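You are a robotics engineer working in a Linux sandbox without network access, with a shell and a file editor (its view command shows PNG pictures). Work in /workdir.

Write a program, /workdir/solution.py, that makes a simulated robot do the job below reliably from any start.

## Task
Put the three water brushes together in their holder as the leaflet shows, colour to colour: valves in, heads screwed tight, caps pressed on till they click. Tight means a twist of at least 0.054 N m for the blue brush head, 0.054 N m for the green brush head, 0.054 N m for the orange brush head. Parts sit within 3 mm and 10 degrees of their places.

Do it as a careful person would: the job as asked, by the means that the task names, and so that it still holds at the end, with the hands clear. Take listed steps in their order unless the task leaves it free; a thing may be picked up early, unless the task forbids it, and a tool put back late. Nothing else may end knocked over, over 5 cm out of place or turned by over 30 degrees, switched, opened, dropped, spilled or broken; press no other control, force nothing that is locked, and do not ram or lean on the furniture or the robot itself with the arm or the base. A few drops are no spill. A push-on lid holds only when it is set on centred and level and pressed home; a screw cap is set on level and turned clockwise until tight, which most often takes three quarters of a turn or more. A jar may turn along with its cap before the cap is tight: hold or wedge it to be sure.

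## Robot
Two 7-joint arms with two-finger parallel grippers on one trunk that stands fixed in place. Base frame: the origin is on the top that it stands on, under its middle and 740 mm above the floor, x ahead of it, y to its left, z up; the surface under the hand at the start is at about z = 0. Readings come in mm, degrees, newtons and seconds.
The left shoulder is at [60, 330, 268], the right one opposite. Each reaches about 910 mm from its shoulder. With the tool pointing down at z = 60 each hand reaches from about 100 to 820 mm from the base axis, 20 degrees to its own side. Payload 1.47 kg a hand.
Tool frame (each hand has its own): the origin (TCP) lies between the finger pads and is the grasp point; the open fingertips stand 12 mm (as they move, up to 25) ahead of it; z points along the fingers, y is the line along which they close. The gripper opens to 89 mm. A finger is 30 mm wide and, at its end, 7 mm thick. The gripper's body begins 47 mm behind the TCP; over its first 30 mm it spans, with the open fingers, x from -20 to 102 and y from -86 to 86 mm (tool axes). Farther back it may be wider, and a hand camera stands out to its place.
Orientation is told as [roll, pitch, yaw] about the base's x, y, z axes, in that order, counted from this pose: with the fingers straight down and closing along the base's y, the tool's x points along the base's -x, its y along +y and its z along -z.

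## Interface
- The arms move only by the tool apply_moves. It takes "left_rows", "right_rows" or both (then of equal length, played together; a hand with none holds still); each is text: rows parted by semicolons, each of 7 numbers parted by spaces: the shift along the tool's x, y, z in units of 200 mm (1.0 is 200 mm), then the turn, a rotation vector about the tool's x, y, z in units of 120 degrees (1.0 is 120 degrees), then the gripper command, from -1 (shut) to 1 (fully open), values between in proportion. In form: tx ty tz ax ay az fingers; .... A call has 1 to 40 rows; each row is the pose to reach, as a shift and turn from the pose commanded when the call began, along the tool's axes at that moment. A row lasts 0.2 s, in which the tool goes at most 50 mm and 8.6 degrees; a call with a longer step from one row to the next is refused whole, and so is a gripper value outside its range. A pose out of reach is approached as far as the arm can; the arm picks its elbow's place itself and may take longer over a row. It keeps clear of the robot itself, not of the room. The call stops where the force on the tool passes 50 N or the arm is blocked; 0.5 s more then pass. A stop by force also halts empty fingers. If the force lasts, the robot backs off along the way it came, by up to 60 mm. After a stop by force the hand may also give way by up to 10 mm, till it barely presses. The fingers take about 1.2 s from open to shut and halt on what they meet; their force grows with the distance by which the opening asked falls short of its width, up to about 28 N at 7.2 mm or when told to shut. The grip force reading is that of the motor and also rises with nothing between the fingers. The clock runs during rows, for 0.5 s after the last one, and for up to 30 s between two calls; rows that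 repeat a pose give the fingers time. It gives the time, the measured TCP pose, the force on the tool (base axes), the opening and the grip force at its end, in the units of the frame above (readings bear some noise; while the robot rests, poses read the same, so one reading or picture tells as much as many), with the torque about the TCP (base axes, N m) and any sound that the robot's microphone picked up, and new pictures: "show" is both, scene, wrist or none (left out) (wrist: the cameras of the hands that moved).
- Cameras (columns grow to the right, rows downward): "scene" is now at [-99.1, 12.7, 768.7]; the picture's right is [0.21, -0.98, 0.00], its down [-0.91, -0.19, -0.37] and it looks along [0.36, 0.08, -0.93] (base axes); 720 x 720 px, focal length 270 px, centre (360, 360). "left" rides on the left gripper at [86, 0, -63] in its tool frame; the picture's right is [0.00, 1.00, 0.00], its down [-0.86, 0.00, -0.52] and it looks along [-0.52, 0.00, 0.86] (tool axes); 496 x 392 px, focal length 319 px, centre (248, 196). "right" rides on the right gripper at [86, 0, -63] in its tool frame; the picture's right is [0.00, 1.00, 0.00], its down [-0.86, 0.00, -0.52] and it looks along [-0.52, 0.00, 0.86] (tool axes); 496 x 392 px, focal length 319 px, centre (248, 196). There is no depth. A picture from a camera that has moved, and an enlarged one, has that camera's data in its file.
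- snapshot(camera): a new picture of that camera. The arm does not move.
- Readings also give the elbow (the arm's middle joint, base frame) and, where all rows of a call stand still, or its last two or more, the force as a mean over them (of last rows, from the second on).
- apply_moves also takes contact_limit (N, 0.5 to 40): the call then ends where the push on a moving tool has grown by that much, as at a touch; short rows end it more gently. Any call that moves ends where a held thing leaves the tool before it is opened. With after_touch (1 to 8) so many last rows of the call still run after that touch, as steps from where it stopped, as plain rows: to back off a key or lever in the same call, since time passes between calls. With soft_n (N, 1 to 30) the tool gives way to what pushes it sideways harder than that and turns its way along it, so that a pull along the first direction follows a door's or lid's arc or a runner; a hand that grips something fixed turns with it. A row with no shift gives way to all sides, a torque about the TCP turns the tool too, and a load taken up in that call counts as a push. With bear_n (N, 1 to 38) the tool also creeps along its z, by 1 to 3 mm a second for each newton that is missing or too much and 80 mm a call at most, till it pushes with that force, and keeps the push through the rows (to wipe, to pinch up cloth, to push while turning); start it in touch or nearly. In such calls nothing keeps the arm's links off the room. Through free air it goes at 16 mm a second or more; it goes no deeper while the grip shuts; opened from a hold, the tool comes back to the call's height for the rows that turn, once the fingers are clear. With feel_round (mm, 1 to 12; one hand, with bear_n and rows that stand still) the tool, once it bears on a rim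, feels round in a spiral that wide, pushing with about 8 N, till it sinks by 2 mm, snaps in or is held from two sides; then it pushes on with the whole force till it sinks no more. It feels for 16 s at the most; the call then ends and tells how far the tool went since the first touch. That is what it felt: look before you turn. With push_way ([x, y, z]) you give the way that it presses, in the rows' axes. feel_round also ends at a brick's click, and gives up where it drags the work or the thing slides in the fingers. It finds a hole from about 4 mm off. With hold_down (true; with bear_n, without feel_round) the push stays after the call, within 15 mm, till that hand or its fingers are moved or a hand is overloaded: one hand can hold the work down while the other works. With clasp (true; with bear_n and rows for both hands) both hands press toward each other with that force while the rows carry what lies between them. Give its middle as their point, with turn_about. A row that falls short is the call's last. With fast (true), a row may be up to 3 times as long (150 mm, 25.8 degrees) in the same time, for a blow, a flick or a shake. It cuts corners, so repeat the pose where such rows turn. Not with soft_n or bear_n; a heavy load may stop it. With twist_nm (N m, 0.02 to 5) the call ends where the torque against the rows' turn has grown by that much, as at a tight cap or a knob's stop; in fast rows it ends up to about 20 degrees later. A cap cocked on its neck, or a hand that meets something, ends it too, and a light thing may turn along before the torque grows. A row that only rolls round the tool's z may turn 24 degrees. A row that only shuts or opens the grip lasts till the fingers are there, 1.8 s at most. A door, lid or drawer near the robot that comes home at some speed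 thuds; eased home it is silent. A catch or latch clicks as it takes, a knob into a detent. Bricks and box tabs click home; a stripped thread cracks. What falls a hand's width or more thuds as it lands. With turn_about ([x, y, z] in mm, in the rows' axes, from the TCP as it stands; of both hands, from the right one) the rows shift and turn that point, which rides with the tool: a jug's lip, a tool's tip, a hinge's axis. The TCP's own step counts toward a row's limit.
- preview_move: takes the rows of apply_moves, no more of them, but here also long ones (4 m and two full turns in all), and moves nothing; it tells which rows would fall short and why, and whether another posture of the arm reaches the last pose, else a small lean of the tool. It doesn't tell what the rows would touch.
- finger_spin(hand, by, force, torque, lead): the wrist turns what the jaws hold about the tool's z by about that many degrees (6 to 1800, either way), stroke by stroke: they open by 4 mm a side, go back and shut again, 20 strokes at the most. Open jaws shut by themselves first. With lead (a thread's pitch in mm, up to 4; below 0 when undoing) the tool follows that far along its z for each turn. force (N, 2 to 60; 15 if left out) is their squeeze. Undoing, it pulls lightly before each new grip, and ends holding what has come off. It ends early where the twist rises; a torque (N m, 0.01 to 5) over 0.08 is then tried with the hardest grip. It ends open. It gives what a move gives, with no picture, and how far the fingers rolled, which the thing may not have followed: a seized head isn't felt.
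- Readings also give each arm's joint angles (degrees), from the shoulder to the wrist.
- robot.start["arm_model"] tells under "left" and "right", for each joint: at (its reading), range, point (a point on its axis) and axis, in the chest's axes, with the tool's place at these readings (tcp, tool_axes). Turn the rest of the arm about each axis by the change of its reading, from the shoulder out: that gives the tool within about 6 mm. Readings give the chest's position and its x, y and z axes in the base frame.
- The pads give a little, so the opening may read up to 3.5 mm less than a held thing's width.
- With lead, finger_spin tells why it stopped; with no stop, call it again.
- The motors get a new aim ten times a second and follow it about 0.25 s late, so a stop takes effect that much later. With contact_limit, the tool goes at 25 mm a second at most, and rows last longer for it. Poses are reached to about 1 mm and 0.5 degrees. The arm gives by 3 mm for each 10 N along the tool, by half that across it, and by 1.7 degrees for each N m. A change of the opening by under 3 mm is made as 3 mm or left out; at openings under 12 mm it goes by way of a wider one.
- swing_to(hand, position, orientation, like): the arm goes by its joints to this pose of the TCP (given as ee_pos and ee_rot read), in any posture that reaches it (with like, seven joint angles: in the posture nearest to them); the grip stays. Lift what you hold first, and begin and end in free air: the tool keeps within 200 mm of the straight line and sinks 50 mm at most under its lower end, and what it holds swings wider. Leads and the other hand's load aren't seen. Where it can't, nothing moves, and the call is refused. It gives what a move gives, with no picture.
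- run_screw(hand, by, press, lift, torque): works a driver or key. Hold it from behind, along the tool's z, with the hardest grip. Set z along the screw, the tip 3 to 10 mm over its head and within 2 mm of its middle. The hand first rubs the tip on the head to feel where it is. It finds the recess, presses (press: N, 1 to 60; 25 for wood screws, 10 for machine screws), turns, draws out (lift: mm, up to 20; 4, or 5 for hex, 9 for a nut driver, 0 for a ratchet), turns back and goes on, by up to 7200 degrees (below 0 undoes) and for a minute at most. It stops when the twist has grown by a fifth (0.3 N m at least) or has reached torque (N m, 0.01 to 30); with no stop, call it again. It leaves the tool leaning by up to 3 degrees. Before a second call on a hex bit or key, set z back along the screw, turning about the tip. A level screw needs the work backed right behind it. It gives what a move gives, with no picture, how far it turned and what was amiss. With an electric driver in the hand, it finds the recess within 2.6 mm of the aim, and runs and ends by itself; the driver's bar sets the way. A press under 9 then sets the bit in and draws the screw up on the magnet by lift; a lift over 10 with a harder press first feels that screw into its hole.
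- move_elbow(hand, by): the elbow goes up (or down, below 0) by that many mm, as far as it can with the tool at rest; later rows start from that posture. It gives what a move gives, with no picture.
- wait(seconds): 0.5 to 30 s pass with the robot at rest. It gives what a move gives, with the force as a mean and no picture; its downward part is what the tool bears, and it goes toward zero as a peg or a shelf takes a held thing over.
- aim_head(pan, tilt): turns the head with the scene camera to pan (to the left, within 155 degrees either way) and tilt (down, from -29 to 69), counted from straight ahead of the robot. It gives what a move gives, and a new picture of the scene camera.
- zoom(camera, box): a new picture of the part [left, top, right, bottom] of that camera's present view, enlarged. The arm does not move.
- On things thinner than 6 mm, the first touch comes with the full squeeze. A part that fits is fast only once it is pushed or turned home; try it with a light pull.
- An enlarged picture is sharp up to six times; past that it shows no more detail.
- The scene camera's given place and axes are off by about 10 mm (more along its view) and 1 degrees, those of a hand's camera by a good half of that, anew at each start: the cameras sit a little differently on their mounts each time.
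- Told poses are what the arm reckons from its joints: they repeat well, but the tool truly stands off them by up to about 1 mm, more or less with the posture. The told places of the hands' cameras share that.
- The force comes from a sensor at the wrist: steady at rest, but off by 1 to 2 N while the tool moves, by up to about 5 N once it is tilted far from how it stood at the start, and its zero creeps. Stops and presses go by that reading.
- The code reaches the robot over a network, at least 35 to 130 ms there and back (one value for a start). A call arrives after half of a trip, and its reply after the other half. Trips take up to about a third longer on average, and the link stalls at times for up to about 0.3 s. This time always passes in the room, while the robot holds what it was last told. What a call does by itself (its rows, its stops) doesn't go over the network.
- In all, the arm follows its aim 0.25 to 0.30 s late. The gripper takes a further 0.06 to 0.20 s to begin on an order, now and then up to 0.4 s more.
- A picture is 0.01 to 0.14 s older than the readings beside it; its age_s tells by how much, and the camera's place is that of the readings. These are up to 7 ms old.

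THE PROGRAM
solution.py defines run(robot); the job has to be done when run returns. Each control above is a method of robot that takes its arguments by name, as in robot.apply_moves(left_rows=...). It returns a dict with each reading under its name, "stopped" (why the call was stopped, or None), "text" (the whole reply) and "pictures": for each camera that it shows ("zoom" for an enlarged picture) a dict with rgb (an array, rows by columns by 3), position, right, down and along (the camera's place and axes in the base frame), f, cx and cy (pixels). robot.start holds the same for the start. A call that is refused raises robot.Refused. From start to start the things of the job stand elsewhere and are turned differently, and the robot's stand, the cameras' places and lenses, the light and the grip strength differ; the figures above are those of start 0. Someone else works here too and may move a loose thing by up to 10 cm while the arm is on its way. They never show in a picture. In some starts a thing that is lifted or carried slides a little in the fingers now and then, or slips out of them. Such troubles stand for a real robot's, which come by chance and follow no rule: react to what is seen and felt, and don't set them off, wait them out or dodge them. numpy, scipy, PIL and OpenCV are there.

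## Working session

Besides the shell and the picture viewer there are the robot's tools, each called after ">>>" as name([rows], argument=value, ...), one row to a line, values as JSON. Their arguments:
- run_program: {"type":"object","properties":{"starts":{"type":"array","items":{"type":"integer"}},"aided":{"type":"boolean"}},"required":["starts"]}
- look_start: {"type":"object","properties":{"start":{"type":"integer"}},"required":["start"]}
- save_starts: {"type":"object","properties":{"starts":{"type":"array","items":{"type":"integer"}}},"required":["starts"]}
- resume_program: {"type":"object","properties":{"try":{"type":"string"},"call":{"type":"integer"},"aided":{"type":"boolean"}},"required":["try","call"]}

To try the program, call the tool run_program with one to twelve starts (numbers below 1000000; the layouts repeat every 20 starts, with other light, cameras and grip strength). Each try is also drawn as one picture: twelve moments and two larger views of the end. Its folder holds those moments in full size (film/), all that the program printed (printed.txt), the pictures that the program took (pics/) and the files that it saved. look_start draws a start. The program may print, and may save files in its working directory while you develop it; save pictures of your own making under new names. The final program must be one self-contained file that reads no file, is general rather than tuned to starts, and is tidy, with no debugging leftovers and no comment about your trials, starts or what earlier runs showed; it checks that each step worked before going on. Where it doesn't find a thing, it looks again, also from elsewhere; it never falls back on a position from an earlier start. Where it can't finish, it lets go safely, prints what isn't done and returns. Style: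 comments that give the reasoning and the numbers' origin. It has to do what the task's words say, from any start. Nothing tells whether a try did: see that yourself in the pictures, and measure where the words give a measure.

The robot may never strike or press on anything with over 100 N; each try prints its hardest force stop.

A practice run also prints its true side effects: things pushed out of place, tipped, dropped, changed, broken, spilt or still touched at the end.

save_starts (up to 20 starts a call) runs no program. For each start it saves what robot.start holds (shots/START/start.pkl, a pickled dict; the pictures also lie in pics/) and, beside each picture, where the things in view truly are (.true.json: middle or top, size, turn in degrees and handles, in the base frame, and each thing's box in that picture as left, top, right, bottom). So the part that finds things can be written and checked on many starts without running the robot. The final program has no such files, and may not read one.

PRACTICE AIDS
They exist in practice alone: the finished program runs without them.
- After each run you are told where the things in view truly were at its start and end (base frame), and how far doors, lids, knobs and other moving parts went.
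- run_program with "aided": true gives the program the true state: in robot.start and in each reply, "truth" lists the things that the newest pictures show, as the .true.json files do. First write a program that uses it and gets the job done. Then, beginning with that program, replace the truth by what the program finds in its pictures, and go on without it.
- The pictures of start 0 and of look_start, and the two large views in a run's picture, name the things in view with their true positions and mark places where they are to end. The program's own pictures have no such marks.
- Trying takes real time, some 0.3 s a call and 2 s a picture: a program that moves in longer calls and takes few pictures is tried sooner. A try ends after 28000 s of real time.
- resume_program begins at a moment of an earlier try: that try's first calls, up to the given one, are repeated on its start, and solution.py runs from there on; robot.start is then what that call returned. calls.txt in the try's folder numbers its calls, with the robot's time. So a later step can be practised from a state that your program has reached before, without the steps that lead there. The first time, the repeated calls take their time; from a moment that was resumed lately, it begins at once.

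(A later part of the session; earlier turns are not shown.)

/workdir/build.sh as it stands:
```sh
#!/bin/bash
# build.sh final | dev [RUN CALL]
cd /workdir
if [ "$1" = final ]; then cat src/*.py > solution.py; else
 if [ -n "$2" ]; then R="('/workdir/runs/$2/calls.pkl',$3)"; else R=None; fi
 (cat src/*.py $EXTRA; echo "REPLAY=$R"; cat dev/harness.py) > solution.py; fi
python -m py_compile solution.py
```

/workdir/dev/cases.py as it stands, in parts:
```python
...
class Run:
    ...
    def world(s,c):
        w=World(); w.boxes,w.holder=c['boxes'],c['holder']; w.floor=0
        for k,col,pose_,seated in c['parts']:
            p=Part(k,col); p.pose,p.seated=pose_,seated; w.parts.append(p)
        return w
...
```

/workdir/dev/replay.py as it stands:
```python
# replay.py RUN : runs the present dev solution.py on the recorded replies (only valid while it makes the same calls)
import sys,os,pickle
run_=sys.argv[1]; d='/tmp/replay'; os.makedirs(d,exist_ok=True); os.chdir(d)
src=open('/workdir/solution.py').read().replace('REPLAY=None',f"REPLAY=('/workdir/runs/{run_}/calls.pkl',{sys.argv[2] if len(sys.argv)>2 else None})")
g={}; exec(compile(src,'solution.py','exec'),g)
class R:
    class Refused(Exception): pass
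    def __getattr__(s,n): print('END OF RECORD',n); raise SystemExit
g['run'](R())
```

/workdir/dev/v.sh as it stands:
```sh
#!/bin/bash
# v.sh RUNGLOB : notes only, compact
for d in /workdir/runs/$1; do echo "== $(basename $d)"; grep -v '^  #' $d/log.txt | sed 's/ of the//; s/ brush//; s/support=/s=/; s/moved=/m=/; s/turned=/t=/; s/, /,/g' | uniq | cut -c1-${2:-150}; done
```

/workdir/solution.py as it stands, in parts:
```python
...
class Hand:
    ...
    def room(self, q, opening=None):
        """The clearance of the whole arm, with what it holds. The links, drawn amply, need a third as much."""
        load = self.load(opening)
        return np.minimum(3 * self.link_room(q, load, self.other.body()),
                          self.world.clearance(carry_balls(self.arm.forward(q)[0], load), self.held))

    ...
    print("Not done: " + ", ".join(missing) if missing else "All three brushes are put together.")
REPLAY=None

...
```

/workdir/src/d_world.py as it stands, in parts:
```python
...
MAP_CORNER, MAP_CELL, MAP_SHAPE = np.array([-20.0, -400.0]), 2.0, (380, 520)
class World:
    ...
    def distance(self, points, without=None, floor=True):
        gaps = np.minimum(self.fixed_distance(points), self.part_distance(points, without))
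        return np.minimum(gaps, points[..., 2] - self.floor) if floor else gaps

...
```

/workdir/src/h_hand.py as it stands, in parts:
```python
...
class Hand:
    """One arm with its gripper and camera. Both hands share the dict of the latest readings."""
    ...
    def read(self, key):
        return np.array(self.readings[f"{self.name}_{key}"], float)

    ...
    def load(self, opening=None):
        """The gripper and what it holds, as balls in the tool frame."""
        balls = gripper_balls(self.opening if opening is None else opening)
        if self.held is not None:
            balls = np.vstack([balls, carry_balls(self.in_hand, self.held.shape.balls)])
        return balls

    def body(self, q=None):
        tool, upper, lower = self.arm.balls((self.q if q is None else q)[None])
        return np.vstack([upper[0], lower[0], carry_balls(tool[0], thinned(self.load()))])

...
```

```bash
cd /workdir; dev/v.sh '017_start*' 130 | grep -v '^\* stack\|^\* in hand\|^\* look\|^Done\|^\* seated' | sed 's/offset=//; s/heard=//' | awk '/^\* peck/{k=$3" "$4; if(k==last){printf " %s",$6=="" ? $5 : $(NF)} else {if(last!="")print ""; printf "%s",$0}; last=k; next} {if(last!="")print ""; last=""; print}' | sed 's/height=//g' | cut -c1-220
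```

```text
== 017_start0
* aside orange barrel at=[445.88,-140.88,7.5] axis=[0.71,-0.71,0.0]
* aside green barrel at=[245.88,409.12,7.5] axis=[0.71,-0.71,0.0]
Setback: there is no clear way for the arm
Setback: stopped in row 3 (left hand): the arm was blocked (forearm on something outside); the commanded pose is now the measured 
* drag blue head stroke=[-26.11,24.78,0.0]
Setback: stopped (left hand): the arm was blocked (forearm on something outside); the commanded pose is now the measured one
* drag blue head stroke=[-26.11,24.78,0.0]
Setback: stopped (left hand): the arm was blocked (forearm on something outside); the commanded pose is now the measured one
* drag blue head stroke=[-26.11,24.78,0.0]
* aside blue head at=[360.74,-105.74,9.96] axis=[0.7,-0.7,-0.14]
* aside blue cap at=[289.09,290.91,10.25] axis=[0.71,-0.71,0.0]
Setback: stopped in row 5 (right hand): the arm was blocked (hand on something outside); the commanded pose is now the measured on
Setback: stopped in row 3 (right hand): the arm was blocked (hand on something outside); the commanded pose is now the measured on
Setback: stopped in row 5 (right hand): the arm was blocked; the commanded pose is now the measured one
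* aside orange barrel at=[480.0,-126.75,7.5] axis=[-0.0,-1.0,0.0]
* peck orange barrel [0.0,0.0] -0.79 
* aside green barrel at=[195.88,409.12,7.5] axis=[0.71,-0.71,0.0]
* peck green barrel [0.0,0.0] 0.15 
Setback: the blue barrel is not where it was
* aside blue barrel at=[181.75,375.0,7.5] axis=[1.0,0.0,0.0]
* peck blue barrel [0.0,0.0] -0.7 
* peck valve orange [0.0,0.0] 1.31 
* peck valve green [0.0,0.0] 1.05 
* peck valve blue [0.0,0.0] 1.88 
* peck orange head [0.0,0.0] 12.39  12.49 5.19
* spun rolled=1070.0 z=-3.86
* twist twist=0.07 tight=True
Setback: there is no clear way for the arm
* peck blue head [0.0,0.0] 4.23 
* spun rolled=1040.0 z=-3.72
* twist twist=0.01 tight=True
Setback: the place for the orange cap is not seen well
* aside orange cap at=[452.5,-175.0,10.25] axis=[-1.0,0.0,0.0]
* peck orange cap [0.0,0.0] 1.22 
* press push=13.2 snap
* peck blue cap [0.0,0.0] 1.5 
* press push=17.6 snap
Not done: green head,green cap
cpu 459 MB 375
== 017_start3
* peck orange barrel [0.0,0.0] -0.36 
* peck green barrel [0.0,0.0] -0.4 
* peck blue barrel [0.0,0.0] 29.83  31.93 30.73 30.73 31.43 30.63 31.33 31.53 31.63 31.73 31.83 31.63 31.43 31.73 31.73 31.53 31.73 31.63 31.73 -0.82
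* peck valve orange [0.0,0.0] 1.76 
* peck valve green [0.0,0.0] 1.33 
* peck valve blue [0.0,0.0] 1.28 
* peck orange head [0.0,0.0] 5.43 
* spun rolled=1050.0 z=-3.22
* twist twist=0.1 tight=True
* peck green head [0.0,0.0] 12.53  5.13
* spun rolled=1080.0 z=-3.32
* twist twist=0.09 tight=True
* peck blue head [0.0,0.0] 5.5 
* spun rolled=1060.0 z=-2.66
* twist twist=0.11 tight=True
* peck orange cap [0.0,0.0] 3.63 
* press push=18.5 snap
Setback: the place for the green cap is not seen well
* aside green cap at=[205.0,172.5,10.25] axis=[-0.0,-1.0,0.0]
* peck green cap [0.0,0.0] 4.55 
* press push=22.4 snap
Setback: the place for the blue cap is not seen well
* aside blue cap at=[214.09,290.91,10.25] axis=[0.71,-0.71,0.0]
* peck blue cap [0.0,0.0] 0.76 
Setback: there is no clear way for the arm
Not done: blue cap
cpu 285 MB 374
== 017_start4
Setback: the place for the orange barrel is not seen well
* aside orange barrel at=[81.75,-100.0,7.5] axis=[1.0,0.0,0.0]
* peck orange barrel [0.0,0.0] 31.65  32.75 31.55 32.95 -0.05
* peck green barrel [0.0,0.0] -0.28 
* peck blue barrel [0.0,0.0] -0.41 
* peck valve orange [0.0,0.0] 1.56 
* peck valve green [0.0,0.0] 1.49 
* peck valve blue [0.0,0.0] 1.33 
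* peck orange head [0.0,0.0] 11.77  11.77 4.17
* spun rolled=1060.0 z=-5.1
* twist twist=0.09 tight=True
* peck green head [0.0,0.0] 4.71 
* spun rolled=1060.0 z=-4.35
* twist twist=0.0 tight=True
* peck blue head [0.0,0.0] 4.85 
* spun rolled=1070.0 z=-4.18
* twist twist=0.0 tight=True
Setback: the place for the orange cap is not seen well
* aside orange cap at=[502.5,-150.0,10.25] axis=[-1.0,0.0,0.0]
* peck orange cap [0.0,0.0] 0.95 
* press push=14.5 snap
Setback: there is no clear way for the arm
Setback: the place for the green cap is not seen well
* aside green cap at=[380.0,347.5,10.25] axis=[-0.0,-1.0,0.0]
* peck green cap [0.0,0.0] 1.0 
* press push=23.5 snap
* peck blue cap [0.0,0.0] 1.02 
* press push=15.5 snap
All threees are put together.
cpu 330 MB 374
== 017_start5
* drag orange head stroke=[4.77,-39.71,0.0]
* drag orange head stroke=[8.01,-39.19,0.0]
* drag orange head stroke=[9.09,-38.95,0.0]
* drag orange head stroke=[-2.14,-41.71,0.0]
* drag orange head stroke=[20.63,-49.7,-0.0]
* drag orange head stroke=[9.67,-40.63,-0.0]
* drag orange head stroke=[21.36,-49.4,-0.0]
Setback: the arm does not take the posture that was planned
* drag orange head stroke=[21.36,-49.4,-0.0]
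Setback: the arm does not take the posture that was planned
* drag orange head stroke=[21.36,-49.4,-0.0]
Setback: the arm does not take the posture that was planned
* peck orange barrel [0.0,0.0] 6.11 
* peck green barrel [0.0,0.0] 30.65  31.75 31.45 21.65 16.45
* peck blue barrel [0.0,0.0] 29.84  30.84 31.54 29.74 31.74 14.14
* peck valve orange [0.0,0.0] 1.64 
* peck valve green [0.0,0.0] 1.59 
* peck valve blue [0.0,0.0] 1.22 
* drag orange head stroke=[21.36,-49.4,-0.0]
* drag orange head stroke=[-17.96,-14.88,0.0]
* drag orange head stroke=[15.91,36.7,0.0]
* drag orange head stroke=[15.01,37.08,0.0]
* drag orange head stroke=[13.01,37.83,0.0]
* drag orange head stroke=[12.25,38.08,0.0]
* drag orange head stroke=[27.97,-30.22,-0.0]
* drag orange head stroke=[-6.33,-18.97,0.0]
* drag orange head stroke=[-5.47,-19.24,0.0]
* peck orange head [0.0,0.0] 4.68 
Setback: there is no clear way for the arm
Setback: the place for the green head is not seen well
* aside green head at=[255.0,352.24,9.96] axis=[-0.0,-0.99,-0.14]
* peck green head [0.0,0.0] 5.66 
* spun rolled=1080.0 z=-3.72
* twist twist=0.04 tight=True
* peck blue head [0.0,0.0] 4.42 
* spun rolled=1060.0 z=-4.67
* twist twist=0.01 tight=True
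* peck green cap [0.0,0.0] 3.03 
* press push=21.3 snap
* peck blue cap [0.0,0.0] 0.52 
* press push=24.7 snap
Not done: orange head,orange cap
cpu 574 MB 374
```

View /workdir/runs/017_start4/film.png

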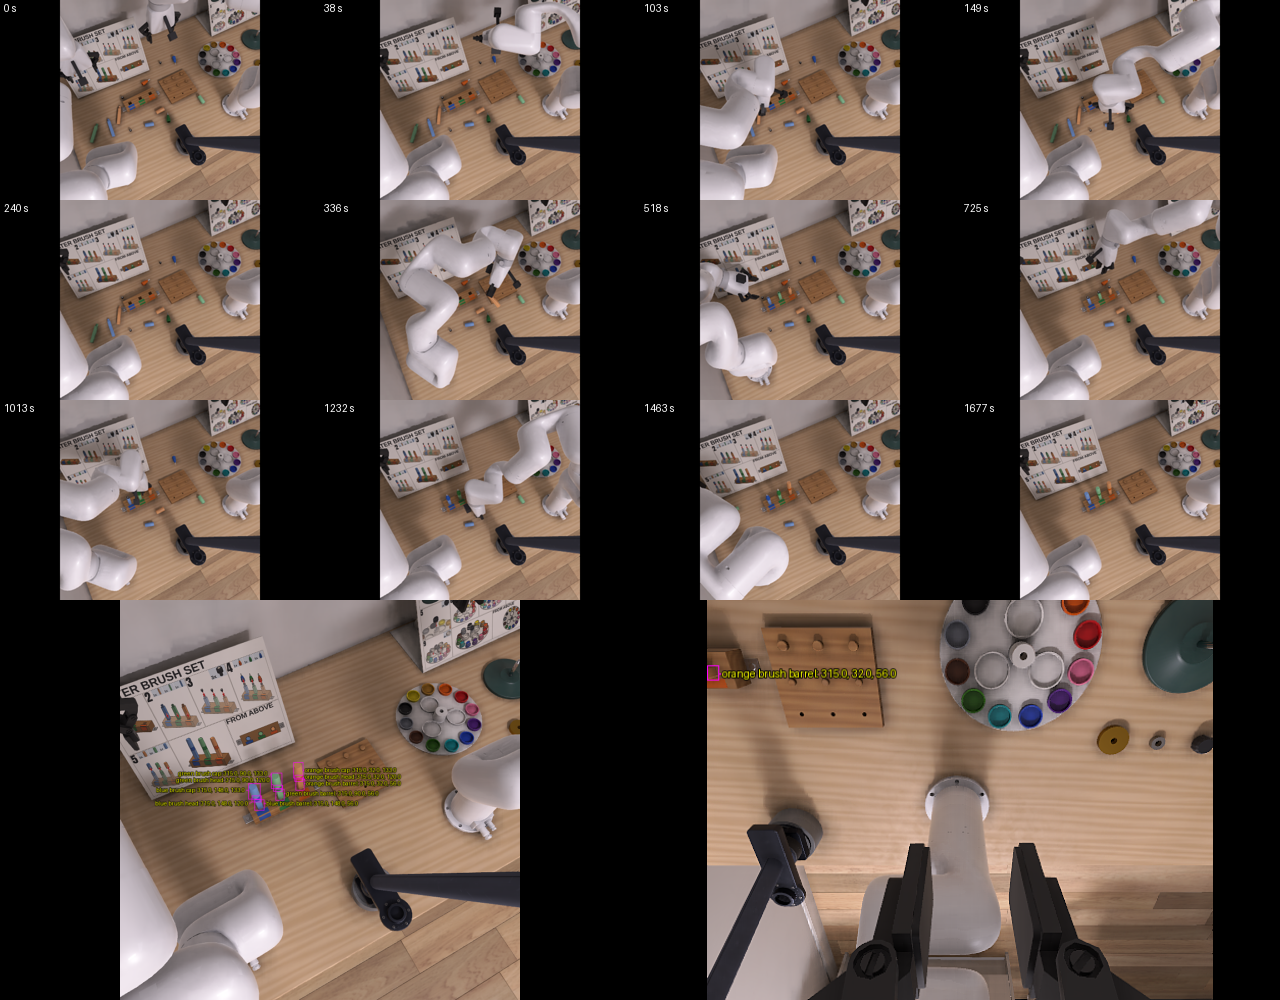

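```bash
cd /workdir; export OMP_NUM_THREADS=1; grep -n -B3 -A1 'Setback: stopped' runs/017_start0/log.txt | grep -v Setback | sed 's/; the commanded.*//' | cut -c1-250; python dev/post.py '017*' | cut -c1-230
```

```text
172-  #167 t359 swing_ l [222.0, 249.6, 132.0] [36.8, -2.3, 57.9] F [-0.4, 0.5, 0.0] Tz 0.01 w 88.8 q [48, -16, -17, 151, -6, 82, -86] {'like': [49.4, -16.7, -19.0, 151.0, -6.8, 81.7, -85.3]}  
173-  #168 t361 swing_ l [178.2, 216.8, 67.0] [-0.2, 44.9, 15.5] F [-0.6, 1.1, 0.0] Tz 0.12 w 88.8 q [60, -10, -47, 161, 16, 66, -160] {'like': [64.5, -11.4, -51.4, 160.9, 14.8, 66.3, -158.4]}  
174-  #169 t362 apply_ l [173.1, 229.7, 66.2] [0.7, 45.1, 15.5] F [-0.6, 0.3, 0.1] Tz 0.04 w 88.8 q [60, -12, -49, 162, 12, 67, -159]  stopped in row 3 (left hand): the arm was blocked (forearm on something outside)
176-  #170 t365 swing_ l [178.2, 217.2, 67.2] [0.1, 45.2, 15.5] F [-0.8, 0.4, -0.5] Tz 0.05 w 88.8 q [62, -10, -49, 161, 16, 67, -159] {'like': [64.5, -11.4, -51.4, 160.9, 14.8, 66.3, -158.4]}  ['hardest press of base, trunk or arm so far: 37 N', 'st
177-  #171 t367 apply_ l [173.5, 218.2, 66.3] [0.1, 45.2, 15.5] F [-0.7, 0.2, -0.2] Tz 0.03 w 88.8 q [62, -11, -48, 162, 15, 66, -159]  stopped in row 3 (left hand): the arm was blocked (forearm on something outside)
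179-* drag blue head stroke=[-26.11, 24.78, 0.0]
180-  #172 t370 swing_ l [205.2, 214.2, 96.4] [9.8, 42.2, 27.0] F [-0.5, 0.4, 0.0] Tz 0.04 w 88.8 q [60, -13, -45, 155, 12, 72, -146] {'like': [46.0, -18.2, -25.7, 129.6, 2.5, 97.9, -96.8]} stopped (left hand): the arm was blocked (forearm on somethi
182-* drag blue head stroke=[-26.11, 24.78, 0.0]
183-  #173 t374 swing_ l [229.7, 201.6, 118.1] [13.9, 39.5, 33.5] F [-0.6, 0.3, -0.4] Tz 0.03 w 88.8 q [60, -12, -43, 150, 13, 76, -138] {'like': [44.0, -16.0, -32.3, 122.7, 8.0, 97.2, -105.0]} stopped (left hand): the arm was blocked (forearm on som
185-* drag blue head stroke=[-26.11, 24.78, 0.0]
--
282-* look orange barrel support=[0.94] moved=[0.5, -0.42, -0.65] turned=[-0.24, -0.2, 0.08]
283-  #265 t548 apply_ r [457.7, -153.0, 83.3] [0.2, 45.0, -44.8] F [-0.1, 0.2, 0.0] Tz 0.04 w 26.4 q [-2, 27, 10, 112, 31, 74, -145]   ['hardest press of base, trunk or arm so far: 54 N', 'stops so far: 4']
284-  #266 t550 apply_ r [482.7, -179.2, 65.4] [0.3, 45.1, -44.5] F [-0.3, 0.3, 0.1] Tz 0.02 w 26.4 q [-4, 32, 9, 106, 29, 76, -146]  stopped in row 5 (right hand): the arm was blocked (hand on something outside)
286-  #267 t551 apply_ r [478.2, -180.5, 68.7] [-0.8, 45.9, -44.7] F [-0.1, 0.3, 0.0] Tz 0.04 w 26.4 q [-4, 32, 9, 106, 28, 77, -146]  stopped in row 3 (right hand): the arm was blocked (hand on something outside)
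288-  #268 t555 apply_ r [477.6, -180.2, 208.8] [-0.8, 45.9, -44.8] F [-0.2, 0.4, -0.1] Tz 0.04 w 26.4 q [-7, 20, 11, 100, 29, 93, -138]   ['the right wrist leant on something, up to 12 N', 'hardest press of base, trunk or arm so far: 54 N', 'stops s
--
301-  #280 t570 apply_ r [503.6, -197.6, 29.4] [-0.7, 29.5, -45.6] F [0.7, 1.3, 2.8] Tz 0.04 w 15.2 q [10, 30, -4, 112, 28, 62, -146]   ['hardest press of base, trunk or arm so far: 54 N', 'stops so far: 6']
302-  #281 t572 apply_ r [519.6, -217.3, 75.0] [-1.2, 29.8, -45.8] F [-0.1, 0.5, -0.1] Tz 0.03 w 15.2 q [8, 28, -5, 107, 25, 69, -145]   ['the right wrist leant on something, up to 31 N', 'hardest press of base, trunk or arm so far: 54 N', 'stops so 
303-  #282 t573 apply_ r [520.5, -217.2, 163.5] [-0.9, 29.6, -45.7] F [-0.3, 0.3, -0.1] Tz 0.01 w 15.2 q [8, 20, -5, 103, 23, 80, -140]  stopped in row 5 (right hand): the arm was blocked
305-* aside orange barrel at=[480.0, -126.75, 7.5] axis=[-0.0, -1.0, 0.0]
s/017_start0 84 refused right [103. -47.  12. 141. -13. 133.  72.] [  82. -279.  346.] {'other': 309, 'mast': (46, 27), 'g_up': 14, 'lo_up': 173, 'g_lo': 77}
s/017_start0 86 refused right [103. -47.  12. 141. -13. 133.  72.] [  82. -279.  346.] {'other': 309, 'mast': (46, 27), 'g_up': 14, 'lo_up': 173, 'g_lo': 77}
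s/017_start0 88 refused right [103. -47.  12. 141. -13. 133.  72.] [  82. -279.  346.] {'other': 309, 'mast': (46, 27), 'g_up': 14, 'lo_up': 173, 'g_lo': 77}
s/017_start0 172 other posture left [ 46. -18. -26. 130.   3.  98. -97.] [  60.  -13.  -45.  155.   12.   72. -146.] {'other': 409, 'mast': (204, 4), 'g_up': 129, 'lo_up': 202, 'g_lo': 140}
s/017_start0 173 other posture left [  44.  -16.  -32.  123.    8.   97. -105.] [  60.  -12.  -43.  150.   13.   76. -138.] {'other': 421, 'mast': (203, 4), 'g_up': 167, 'lo_up': 216, 'g_lo': 142}
s/017_start0 213 refused left [ 53.  20.  17. 136.  60. -22. -42.] [ 361. -106.   84.] {'other': 174, 'mast': (84, 17), 'g_up': 320, 'lo_up': 177, 'g_lo': 182}
s/017_start0 430 short  can: row 1 (row 1: the arm would meet the robot's body; short by 13.0 mm and 0.0 degrees) [  30.  -16.  -14.  169.   21.   67. -162.] {'other': 419, 'mast': (151, 44), 'g_up': 17, 'lo_up': 63, 'g_lo': 162}
s/017_start0 441 refused left [-30. -28.  37. 159.  25.  75. -10.] [235. 271. 108.] {'other': 375, 'mast': (112, 13), 'g_up': 88, 'lo_up': 96, 'g_lo': 159}
s/017_start0 479 short m can: row 2 (row 2: the arm would meet the robot's body; short by 7.0 mm and 0.0 degrees) [-30. -43.  19. 177.  68.  87.  39.] {'other': 357, 'mast': (94, 13), 'g_up': 56, 'lo_up': 14, 'g_lo': 150}
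s/017_start0 281 [0.9 3.2 7.7]
s/017_start3 203 [ 1.   4.7 11.9]
s/017_start4 222 [0.8 4.  8.8]
s/017_start5 454 [ 1.4  5.  24.1]
```

View /workdir/runs/017_start0/film.png

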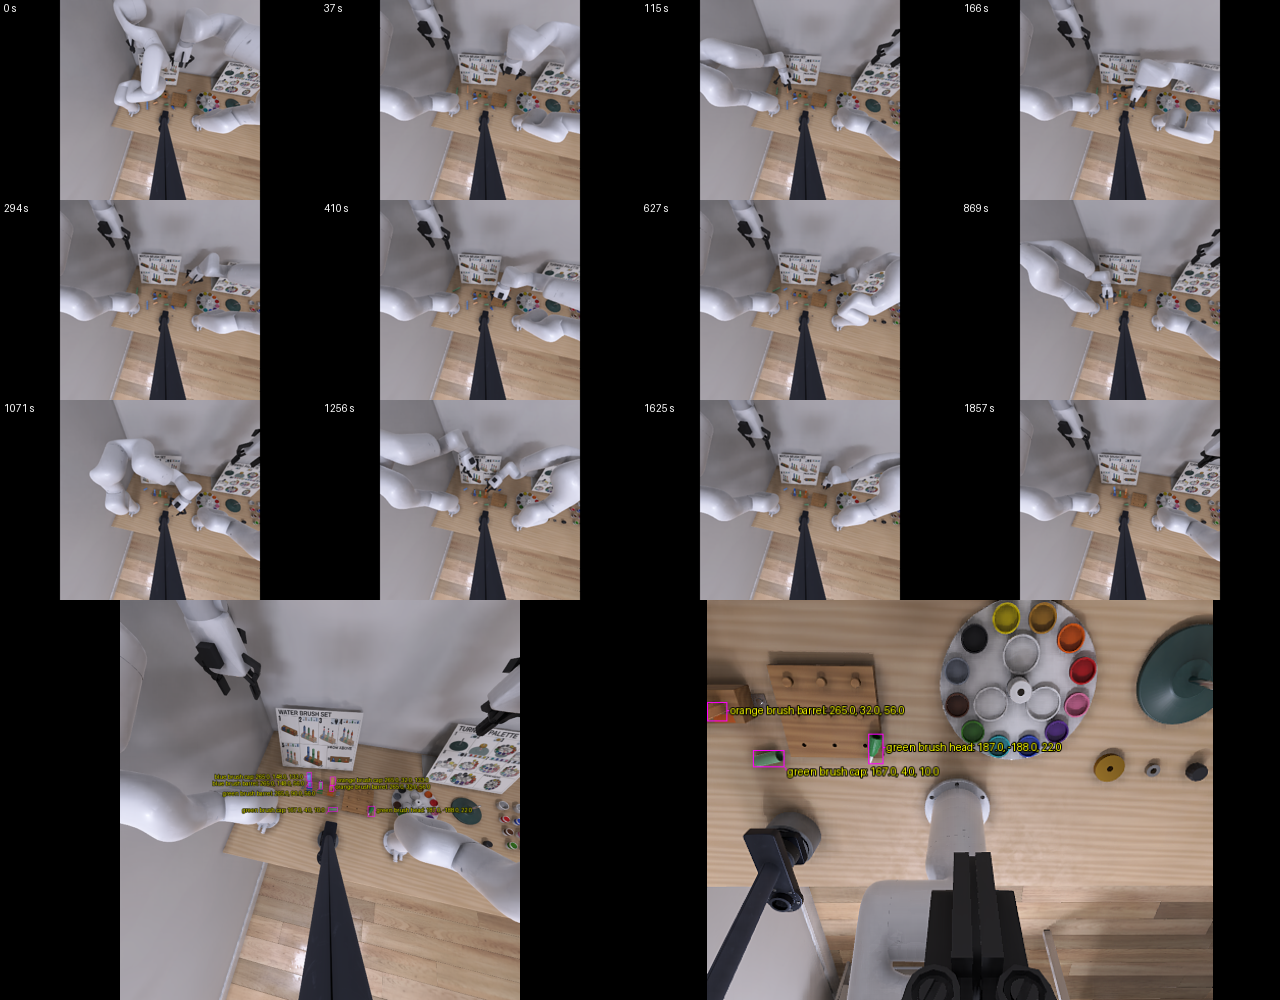

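```bash
cd /workdir; export OMP_NUM_THREADS=1; cat > /tmp/x.py <<'E'
_call=Hand.call
import pickle
def call(s,method,*a,**k):
    try: return _call(s,method,*a,**k)
    except Setback as e:
        if 'blocked' in str(e):
            w=s.world; pickle.dump((w.bare,w.clutter,w.walls,s.body(),s.world.distance(s.body()[:,:3])-s.body()[:,3],s.read('elbow')),open('/tmp/blk.pkl','ab'))
        raise
Hand.call=call
E
rm -f /tmp/blk.pkl; EXTRA=/tmp/x.py ./build.sh dev; timeout 500 python dev/replay.py 017_start0 284; tail -2 /tmp/replay/log.txt | cut -c1-200; cat > /tmp/y.py <<'E'
exec(open('/workdir/dev/data.py').read())
f=open('/tmp/blk.pkl','rb'); R=[]
while True:
    try: R.append(pickle.load(f))
    except Exception: break
bare,cl,walls=R[0][:3]; im=np.dstack([bare*120+(cl<0)*100,bare*120,bare*120]).astype(np.uint8); im=cv2.resize(im,None,fx=2,fy=2,interpolation=0)
for r in R:
    b,g=r[3],r[4]; k=np.argsort(np.where(np.arange(len(g))<13,999,g))[:3]; print(walls,r[5],[(int(i),b[i].round().tolist(),round(g[i])) for i in k])
for r in (R[0],R[4]):
    for x,y,z,rad in r[3]:
        if rad>15: cv2.circle(im,(int(y-MAP_CORNER[1]),int(x-MAP_CORNER[0])),int(rad),(0,255,int(np.clip(z*.6,0,255))),1)
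cv2.imwrite('/workdir/pics/m.png',im[::-1,::-1,::-1])
E
python /tmp/y.py
```

```text
END OF RECORD apply_moves
END OF RECORD apply_moves
[644. 490.] [ 81.  374.  561.9] [(14, [91.0, 422.0, 554.0, 54.0], 14), (30, [152.0, 274.0, 63.0, 4.0], 40), (42, [191.0, 185.0, 54.0, 4.0], 40)]
[644. 490.] [ 84. 369. 562.] [(14, [95.0, 417.0, 555.0, 54.0], 19), (42, [191.0, 174.0, 55.0, 4.0], 36), (43, [204.0, 177.0, 68.0, 4.0], 42)]
[644. 490.] [ 77.  375.2 562.1] [(14, [90.0, 422.0, 554.0, 54.0], 14), (42, [227.0, 174.0, 79.0, 4.0], 38), (41, [216.0, 169.0, 84.0, 4.0], 47)]
[644. 490.] [ 77.8 370.  562. ] [(14, [93.0, 418.0, 555.0, 54.0], 18), (27, [393.0, 237.0, 307.0, 44.0], 51), (16, [139.0, 381.0, 534.0, 54.0], 55)]
[644. 490.] [ 261.1 -336.1  488. ] [(27, [609.0, -305.0, 243.0, 44.0], -9), (28, [587.0, -282.0, 212.0, 44.0], 13), (29, [490.0, -162.0, 42.0, 4.0], 24)]
[644. 490.] [ 261.1 -337.   487.7] [(27, [609.0, -306.0, 244.0, 44.0], -9), (28, [586.0, -283.0, 213.0, 44.0], 14), (29, [485.0, -164.0, 45.0, 4.0], 27)]
[644. 490.] [ 208.1 -314.   526.1] [(27, [610.0, -303.0, 383.0, 44.0], -10), (28, [594.0, -288.0, 344.0, 44.0], 6), (61, [589.0, -264.0, 307.0, 42.0], 13)]
```

View /workdir/pics/m.png

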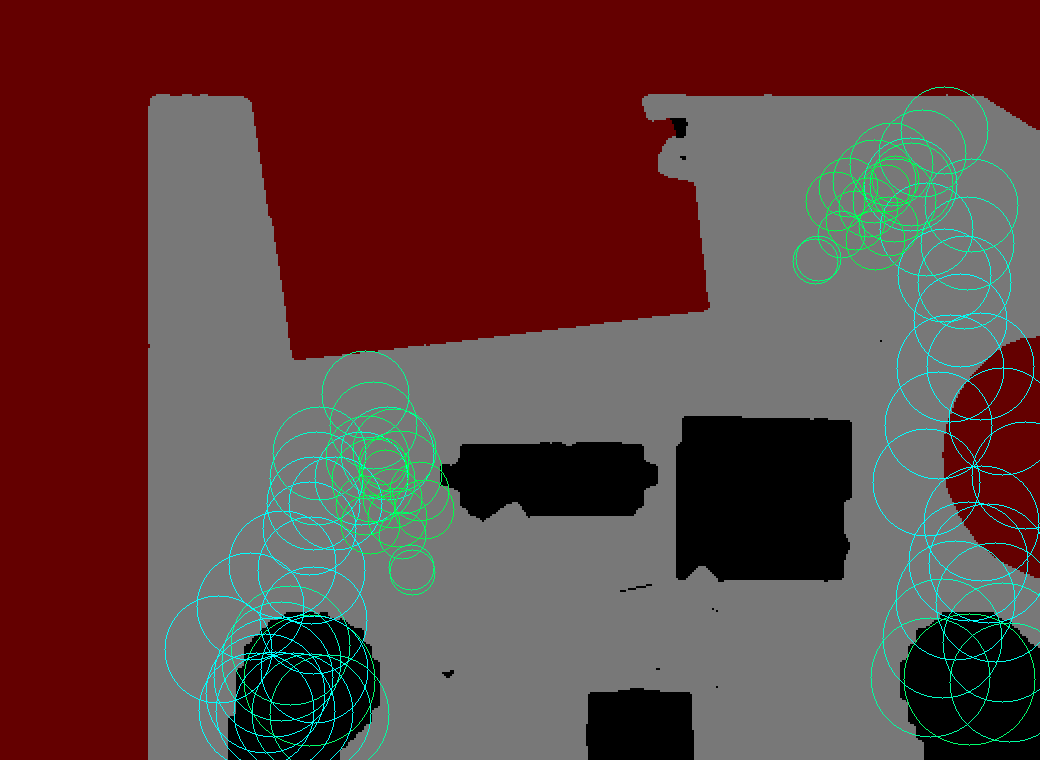

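```bash
cd /workdir; sed -n 268,284p runs/017_start0/log.txt | cut -c1-200; sed -n 289,301p runs/017_start0/log.txt | cut -c1-170
```

```text
  #251 t523 apply_ l [330.7, 213.4, 163.5] [16.3, -0.4, 70.6] F [-0.7, 0.1, -0.7] Tz 0.0 w 88.8 q [17, -16, 6, 143, 2, 70, -88]   ['hardest press of base, trunk or arm so far: 54 N', 'stops so far: 4'
  #252 zoom left
  #253 t524 apply_ l [330.5, 214.3, 183.6] [16.1, -0.4, 70.6] F [-0.1, 0.2, -0.4] Tz 0.0 w 88.8 q [17, -18, 5, 141, 2, 73, -88]   ['hardest press of base, trunk or arm so far: 54 N', 'stops so far: 4'
  #254 t529 swing_ l [328.8, 280.2, 336.2] [-0.1, -13.6, -177.7] F [-0.1, -0.4, -0.6] Tz -0.02 w 88.8 q [7, -28, 1, 124, 3, 98, 10] {'like': [8.0, -28.0, 0.2, 123.9, 2.6, 97.6, 10.4]}  ['hardest press
  #255 t532 swing_ l [314.8, 337.6, 164.4] [-12.3, -1.8, -66.5] F [-0.2, -0.1, -0.2] Tz 0.0 w 88.8 q [-3, -30, -3, 154, 4, 67, 106] {'like': [-1.0, -29.8, -5.0, 153.8, 3.4, 67.0, 106.6]}  ['hardest pr
  #256 zoom left
  #257 t536 swing_ l [309.6, 339.8, 480.0] [0.0, -0.1, -179.9] F [-0.1, -0.3, -0.1] Tz -0.01 w 88.8 q [-2, -34, 0, 105, 0, 110, -2] {'like': [-1.8, -34.5, -0.2, 104.9, -0.1, 109.5, -2.1]}  ['hardest p
  #258 t539 apply_ r [309.5, -340.2, 479.5] [-0.2, 0.0, -180.0] F [-0.1, 0.2, 0.2] Tz 0.02 w 88.8 q [-2, -35, 0, 105, 0, 110, -2]   ['hardest press of base, trunk or arm so far: 54 N', 'stops so far: 
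  #259 t543 swing_ r [457.3, -153.4, 84.0] [0.3, 45.1, -44.7] F [-0.4, 0.2, 0.0] Tz 0.0 w 88.8 q [-2, 27, 10, 112, 31, 74, -145] {'like': [-0.1, 26.6, 7.9, 112.0, 32.0, 74.7, -145.2]}  ['hardest press
  #260 t544 apply_ r [469.2, -141.6, 83.6] [0.2, 45.0, -44.8] F [-0.2, 0.2, 0.1] Tz 0.02 w 88.8 q [-1, 29, 10, 109, 31, 74, -143]   ['hardest press of base, trunk or arm so far: 54 N', 'stops so far: 
  #261 zoom right
  #262 t545 apply_ r [440.3, -171.4, 83.6] [0.2, 45.0, -44.9] F [-0.2, 0.5, 0.1] Tz 0.04 w 88.8 q [-4, 24, 10, 117, 31, 74, -147]   ['hardest press of base, trunk or arm so far: 54 N', 'stops so far: 
  #263 zoom right
  #264 t546 apply_ r [457.7, -152.7, 83.2] [0.1, 45.0, -44.8] F [0.0, 0.2, 0.0] Tz 0.04 w 88.8 q [-2, 27, 10, 112, 31, 74, -145]   ['hardest press of base, trunk or arm so far: 54 N', 'stops so far: 4
* look orange barrel support=[0.94] moved=[0.5, -0.42, -0.65] turned=[-0.24, -0.2, 0.08]
  #265 t548 apply_ r [457.7, -153.0, 83.3] [0.2, 45.0, -44.8] F [-0.1, 0.2, 0.0] Tz 0.04 w 26.4 q [-2, 27, 10, 112, 31, 74, -145]   ['hardest press of base, trunk or arm so far: 54 N', 'stops so far: 
  #266 t550 apply_ r [482.7, -179.2, 65.4] [0.3, 45.1, -44.5] F [-0.3, 0.3, 0.1] Tz 0.02 w 26.4 q [-4, 32, 9, 106, 29, 76, -146]  stopped in row 5 (right hand): the arm was blocked (hand on something 
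  #269 t557 apply_ r [477.8, -180.2, 208.8] [-0.8, 45.9, -44.7] F [-0.1, 0.4, -0.1] Tz 0.04 w 88.8 q [-7, 20, 11, 100, 29, 93, -138]   ['hardest press of base, trunk or a
  #270 t558 swing_ r [484.9, -180.0, 77.1] [0.2, 30.2, -44.8] F [-0.1, 0.0, -0.3] Tz 0.01 w 88.8 q [13, 22, -5, 115, 28, 65, -144] {'like': [12.5, 22.1, -4.2, 115.1, 28.0
  #271 t559 apply_ r [502.6, -162.3, 77.4] [0.2, 30.1, -44.8] F [-0.2, 0.4, 0.1] Tz 0.02 w 88.8 q [14, 25, -4, 110, 29, 66, -142]   ['hardest press of base, trunk or arm 
  #272 zoom right
  #273 t560 apply_ r [467.3, -198.3, 77.4] [0.3, 30.1, -44.8] F [-0.1, 0.5, -0.1] Tz 0.03 w 88.8 q [12, 19, -5, 120, 28, 64, -146]   ['hardest press of base, trunk or arm
  #274 zoom right
  #275 t561 apply_ r [485.2, -180.0, 77.4] [0.1, 30.1, -44.8] F [-0.2, 0.4, 0.1] Tz 0.03 w 88.8 q [12, 22, -4, 115, 28, 65, -144]   ['hardest press of base, trunk or arm 
* look orange barrel support=[0.76] moved=[-1.34, -0.44, -0.16] turned=[-0.28, 0.37, -0.67]
  #276 t563 apply_ r [485.1, -180.4, 77.3] [0.2, 30.1, -44.8] F [-0.3, 0.2, 0.2] Tz 0.0 w 27.2 q [12, 22, -4, 115, 28, 65, -144]   ['hardest press of base, trunk or arm s
  #277 t565 apply_ r [512.4, -207.5, 52.3] [-1.0, 29.6, -45.8] F [-0.2, 0.4, 0.1] Tz 0.02 w 27.2 q [10, 29, -5, 109, 27, 66, -146]   ['hardest press of base, trunk or arm
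  #278 t567 apply_ r [505.2, -199.5, 33.9] [-1.0, 29.6, -45.7] F [-0.1, 0.3, 0.1] Tz 0.03 w 27.2 q [10, 30, -4, 111, 28, 62, -146] {'contact_limit': 5}  ['hardest press o
  #279 t569 apply_ r [503.0, -198.3, 29.7] [-0.9, 29.6, -45.7] F [0.3, -0.3, 1.5] Tz 0.02 w 27.2 q [11, 30, -4, 112, 28, 62, -146] {'contact_limit': 5}  ['hardest press o
  #280 t570 apply_ r [503.6, -197.6, 29.4] [-0.7, 29.5, -45.6] F [0.7, 1.3, 2.8] Tz 0.04 w 15.2 q [10, 30, -4, 112, 28, 62, -146]   ['hardest press of base, trunk or arm 
```

```bash
cd /workdir; export OMP_NUM_THREADS=1; cat >> dev/harness.py <<'E'
def _state(hands,what,**kw):
    w=hands[0].world
    _pk.dump(dict(what=what,call=REC.n,kw=kw,world={k:v for k,v in w.__dict__.items() if k not in('parts','bare')},parts=[(p.kind,p.colour,p.pose,p.seated,p.failures) for p in w.parts],
        readings={k:v for k,v in hands[0].readings.items() if k not in('pictures','truth','text')},hands=[(h.name,h.held and w.parts.index(h.held),h.in_hand) for h in hands]),open('states.pkl','ab'))
_route0,_drag0,_aside0,_grasp0=Hand.route,plan_drag,plan_putting_aside,plan_grasp
def _route(s,goal):
    try: return _route0(s,goal)
    except Setback:
        ends=np.array([s.q,goal]); print('* NOWAY',s.name,np.degrees(ends).round().tolist(),s.room(ends).round().tolist(),[f.name for f in _tb.extract_stack()[-6:-2]]); _state([s,s.other],'route',goal=goal); raise
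Hand.route=_route
def plan_drag(part,hands):
    _state(hands,'drag',part=hands[0].world.parts.index(part)); return _drag0(part,hands)
def plan_putting_aside(hand,part,hands):
    _state(hands,'aside',hand=hand.name,part=hand.world.parts.index(part)); return _aside0(hand,part,hands)
E
cat > dev/replay.py <<'E'
# replay.py RUN [CALLS]: runs the present dev solution.py on the recorded replies (only valid while it makes the same calls); output in /tmp/replay/RUN
import sys,os,pickle,shutil
run_=sys.argv[1]; d='/tmp/replay/'+run_; shutil.rmtree(d,ignore_errors=True); os.makedirs(d); os.chdir(d)
src=open('/workdir/solution.py').read().replace('REPLAY=None',f"REPLAY=('/workdir/runs/{run_}/calls.pkl',{sys.argv[2] if len(sys.argv)>2 else None})")
g={}; exec(compile(src,'solution.py','exec'),g)
class R:
    class Refused(Exception): pass
    def __getattr__(s,n): print('END OF RECORD',n); raise SystemExit
g['run'](R())
E
./build.sh dev; (python dev/replay.py 017_start3; python dev/replay.py 017_start0) > /tmp/r1.txt 2>&1 & (python dev/replay.py 017_start5; python dev/replay.py 017_start4) > /tmp/r2.txt 2>&1 &
sleep 1; python dev/cases.py 017_start3 'blue barrel' ; grep -n '^\*' runs/017_start3/log.txt | grep 'blue barrel' | grep -v peck | cut -c1-150; grep -n '^\*' runs/017_start[45]/log.txt | grep 'barrel' | grep -v 'peck\|seated' | sed 's/runs.017_start//; s/log.txt//' | cut -c1-150
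```

```text
17
203:* look blue barrel support=[0.77] moved=[-0.32, 0.53, 0.01] turned=[0.04, 0.05, -0.62]
217:* stack blue barrel by=left support=0.97 moved=[-0.12, -0.09, 1.44] turned=[-0.0, 0.01, 0.13]
222:* stack blue barrel by=left support=0.75 moved=[-0.11, -0.02, -0.09] turned=[0.04, -0.0, 0.0]
224:* stack blue barrel by=right support=0.97 moved=[1.41, -0.4, -1.05] turned=[-0.0, 0.02, -0.02]
225:* in hand blue barrel n=2 support=0.77 moved=[-0.06, 0.09, 0.2] turned=[0.17, 0.08, 0.09]
228:* stack blue barrel by=left support=0.77 moved=[-0.08, 0.01, 0.06] turned=[0.0, 0.0, -0.03]
230:* stack blue barrel by=right support=0.98 moved=[1.47, -0.44, -1.04] turned=[-0.0, 0.01, 0.02]
231:* in hand blue barrel n=2 support=0.78 moved=[0.18, -0.03, 0.05] turned=[-0.1, -0.03, 0.06]
291:* stack blue barrel by=left support=0.76 moved=[0.02, 0.07, -0.2] turned=[0.03, -0.01, -0.0]
293:* stack blue barrel by=right support=0.99 moved=[1.45, -0.53, -0.86] turned=[-0.0, 0.01, 0.02]
294:* in hand blue barrel n=2 support=0.76 moved=[0.3, 0.13, 0.11] turned=[0.12, -0.38, 0.0]
305:* seated blue barrel height=-1.11 support=0.92 off=[0.11, -0.27] tilt=0.38
4/:105:* look orange barrel support=[0.65] moved=[-0.43, 0.53, -1.61] turned=[0.02, 0.0, 0.13]
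4/:119:* stack orange barrel by=left support=0.69 moved=[0.22, 0.44, 0.87] turned=[-0.0, 0.0, 0.2]
4/:122:* stack orange barrel by=left support=0.0 moved=[0.0, 0.0, 0.0] turned=[0.0, 0.0, 0.0]
4/:125:* aside orange barrel at=[81.75, -100.0, 7.5] axis=[1.0, 0.0, 0.0]
4/:151:* look orange barrel support=[0.9] moved=[-1.69, -0.66, 0.77] turned=[0.05, 0.4, 0.43]
4/:165:* stack orange barrel by=left support=0.91 moved=[0.24, 0.34, 1.3] turned=[-0.13, 0.02, 0.15]
4/:169:* stack orange barrel by=left support=0.81 moved=[0.03, -0.12, -0.16] turned=[0.0, -0.0, -0.02]
4/:171:* stack orange barrel by=right support=0.31 moved=[0.3, -0.12, -0.27] turned=[-0.0, 0.01, -0.01]
4/:172:* in hand orange barrel n=1 support=0.87 moved=[-0.0, -0.17, 1.17] turned=[-0.05, 0.0, -0.03]
4/:175:* stack orange barrel by=left support=0.73 moved=[0.1, -0.04, 0.1] turned=[0.02, 0.01, 0.03]
4/:177:* stack orange barrel by=right support=0.24 moved=[-0.35, -0.1, -0.64] turned=[0.0, 0.0, 0.11]
4/:178:* in hand orange barrel n=1 support=0.86 moved=[-0.0, 0.09, -0.19] turned=[0.05, 0.0, -0.01]
4/:212:* look green barrel support=[0.91] moved=[-0.13, 0.22, 0.22] turned=[0.0, 0.02, -0.28]
4/:227:* stack green barrel by=right support=0.93 moved=[0.19, -0.78, 1.43] turned=[0.0, -0.06, -0.03]
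4/:231:* stack green barrel by=right support=0.83 moved=[0.19, 0.05, -0.08] turned=[-0.02, -0.04, 0.01]
4/:233:* stack green barrel by=left support=0.7 moved=[-0.87, -0.28, -1.0] turned=[0.0, -0.0, 0.07]
4/:234:* in hand green barrel n=2 support=0.8 moved=[0.0, 0.18, 0.27] turned=[-0.04, -0.0, -0.14]
4/:237:* stack green barrel by=right support=0.95 moved=[0.04, 0.06, -0.15] turned=[-0.01, -0.04, -0.0]
4/:239:* stack green barrel by=left support=0.76 moved=[-0.87, -0.28, -0.86] turned=[0.0, -0.0, 0.07]
4/:240:* in hand green barrel n=2 support=0.81 moved=[-0.16, -0.07, -0.11] turned=[-0.08, 0.06, -0.06]
4/:259:* look blue barrel support=[0.64] moved=[-0.18, 0.4, -0.06] turned=[0.08, 0.05, 0.04]
4/:273:* stack blue barrel by=left support=0.47 moved=[-0.11, -0.91, -0.63] turned=[0.0, -0.0, 0.05]
4/:279:* stack blue barrel by=left support=0.56 moved=[-0.07, 0.06, 0.0] turned=[-0.0, 0.0, -0.06]
4/:281:* stack blue barrel by=right support=0.96 moved=[1.25, -0.38, 2.09] turned=[0.01, 0.02, 0.05]
4/:282:* in hand blue barrel n=2 support=0.71 moved=[-0.25, 0.26, -1.34] turned=[0.07, -0.54, 0.04]
4/:285:* stack blue barrel by=left support=0.59 moved=[-0.2, -0.01, 0.02] turned=[-0.0, 0.0, 0.01]
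4/:287:* stack blue barrel by=right support=0.71 moved=[1.08, -0.25, 1.89] turned=[0.0, 0.02, -0.01]
4/:288:* in hand blue barrel n=2 support=0.66 moved=[0.11, -0.02, 0.4] turned=[0.02, -0.09, 0.01]
5/:420:* look orange barrel support=[0.77] moved=[-0.08, 0.56, -0.76] turned=[0.23, -0.53, -0.81]
5/:437:* stack orange barrel by=left support=0.95 moved=[0.27, 0.54, -0.29] turned=[-0.02, 0.02, -0.09]
5/:440:* stack orange barrel by=left support=0.84 moved=[0.24, 0.12, 0.12] turned=[-0.05, 0.0, -0.05]
5/:441:* in hand orange barrel n=1 support=0.69 moved=[-0.0, -0.41, 1.09] turned=[-0.28, 0.0, -0.02]
5/:444:* stack orange barrel by=left support=0.83 moved=[-0.01, 0.1, 0.24] turned=[-0.04, 0.01, 0.02]
5/:445:* in hand orange barrel n=1 support=0.74 moved=[-0.0, -0.01, 0.42] turned=[0.01, 0.0, 0.0]
5/:467:* look green barrel support=[0.77] moved=[0.74, 0.14, -1.07] turned=[0.18, -0.78, -1.32]
5/:482:* stack green barrel by=left support=0.65 moved=[0.8, -1.06, 0.61] turned=[0.02, 0.01, -0.11]
5/:487:* stack green barrel by=left support=0.5 moved=[-0.08, 0.07, -0.1] turned=[-0.01, -0.0, 0.15]
5/:489:* stack green barrel by=right support=0.99 moved=[0.15, 0.57, 0.01] turned=[-0.01, -0.03, 0.14]
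5/:490:* in hand green barrel n=2 support=0.8 moved=[-1.64, -0.14, 0.84] turned=[-0.08, 0.95, -0.05]
5/:493:* stack green barrel by=left support=0.39 moved=[-0.11, -0.02, 0.27] turned=[-0.01, 0.01, 0.04]
5/:495:* stack green barrel by=right support=0.99 moved=[0.31, 0.64, -0.28] turned=[-0.0, -0.03, 0.11]
5/:496:* in hand green barrel n=2 support=0.82 moved=[0.08, -0.01, -0.27] turned=[-0.02, -0.02, -0.07]
5/:528:* look blue barrel support=[0.72] moved=[0.2, 0.59, -0.19] turned=[0.25, -0.27, -1.0]
5/:542:* stack blue barrel by=left support=0.89 moved=[0.63, -1.04, 0.51] turned=[0.01, 0.01, 0.0]
5/:547:* stack blue barrel by=left support=0.76 moved=[-0.06, -0.12, 0.1] turned=[0.03, 0.0, -0.06]
5/:549:* stack blue barrel by=right support=1.0 moved=[-0.11, 0.9, -0.18] turned=[-0.01, -0.0, 0.28]
5/:550:* in hand blue barrel n=2 support=0.84 moved=[-0.78, 0.12, 0.04] turned=[0.06, 0.32, 0.17]
5/:553:* stack blue barrel by=left support=0.67 moved=[0.09, 0.01, -0.1] turned=[0.03, -0.01, 0.07]
5/:555:* stack blue barrel by=right support=1.0 moved=[-0.16, 0.98, -0.1] turned=[-0.01, -0.01, 0.24]
5/:556:* in hand blue barrel n=2 support=0.83 moved=[0.07, -0.04, -0.08] turned=[-0.03, -0.02, 0.08]
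```

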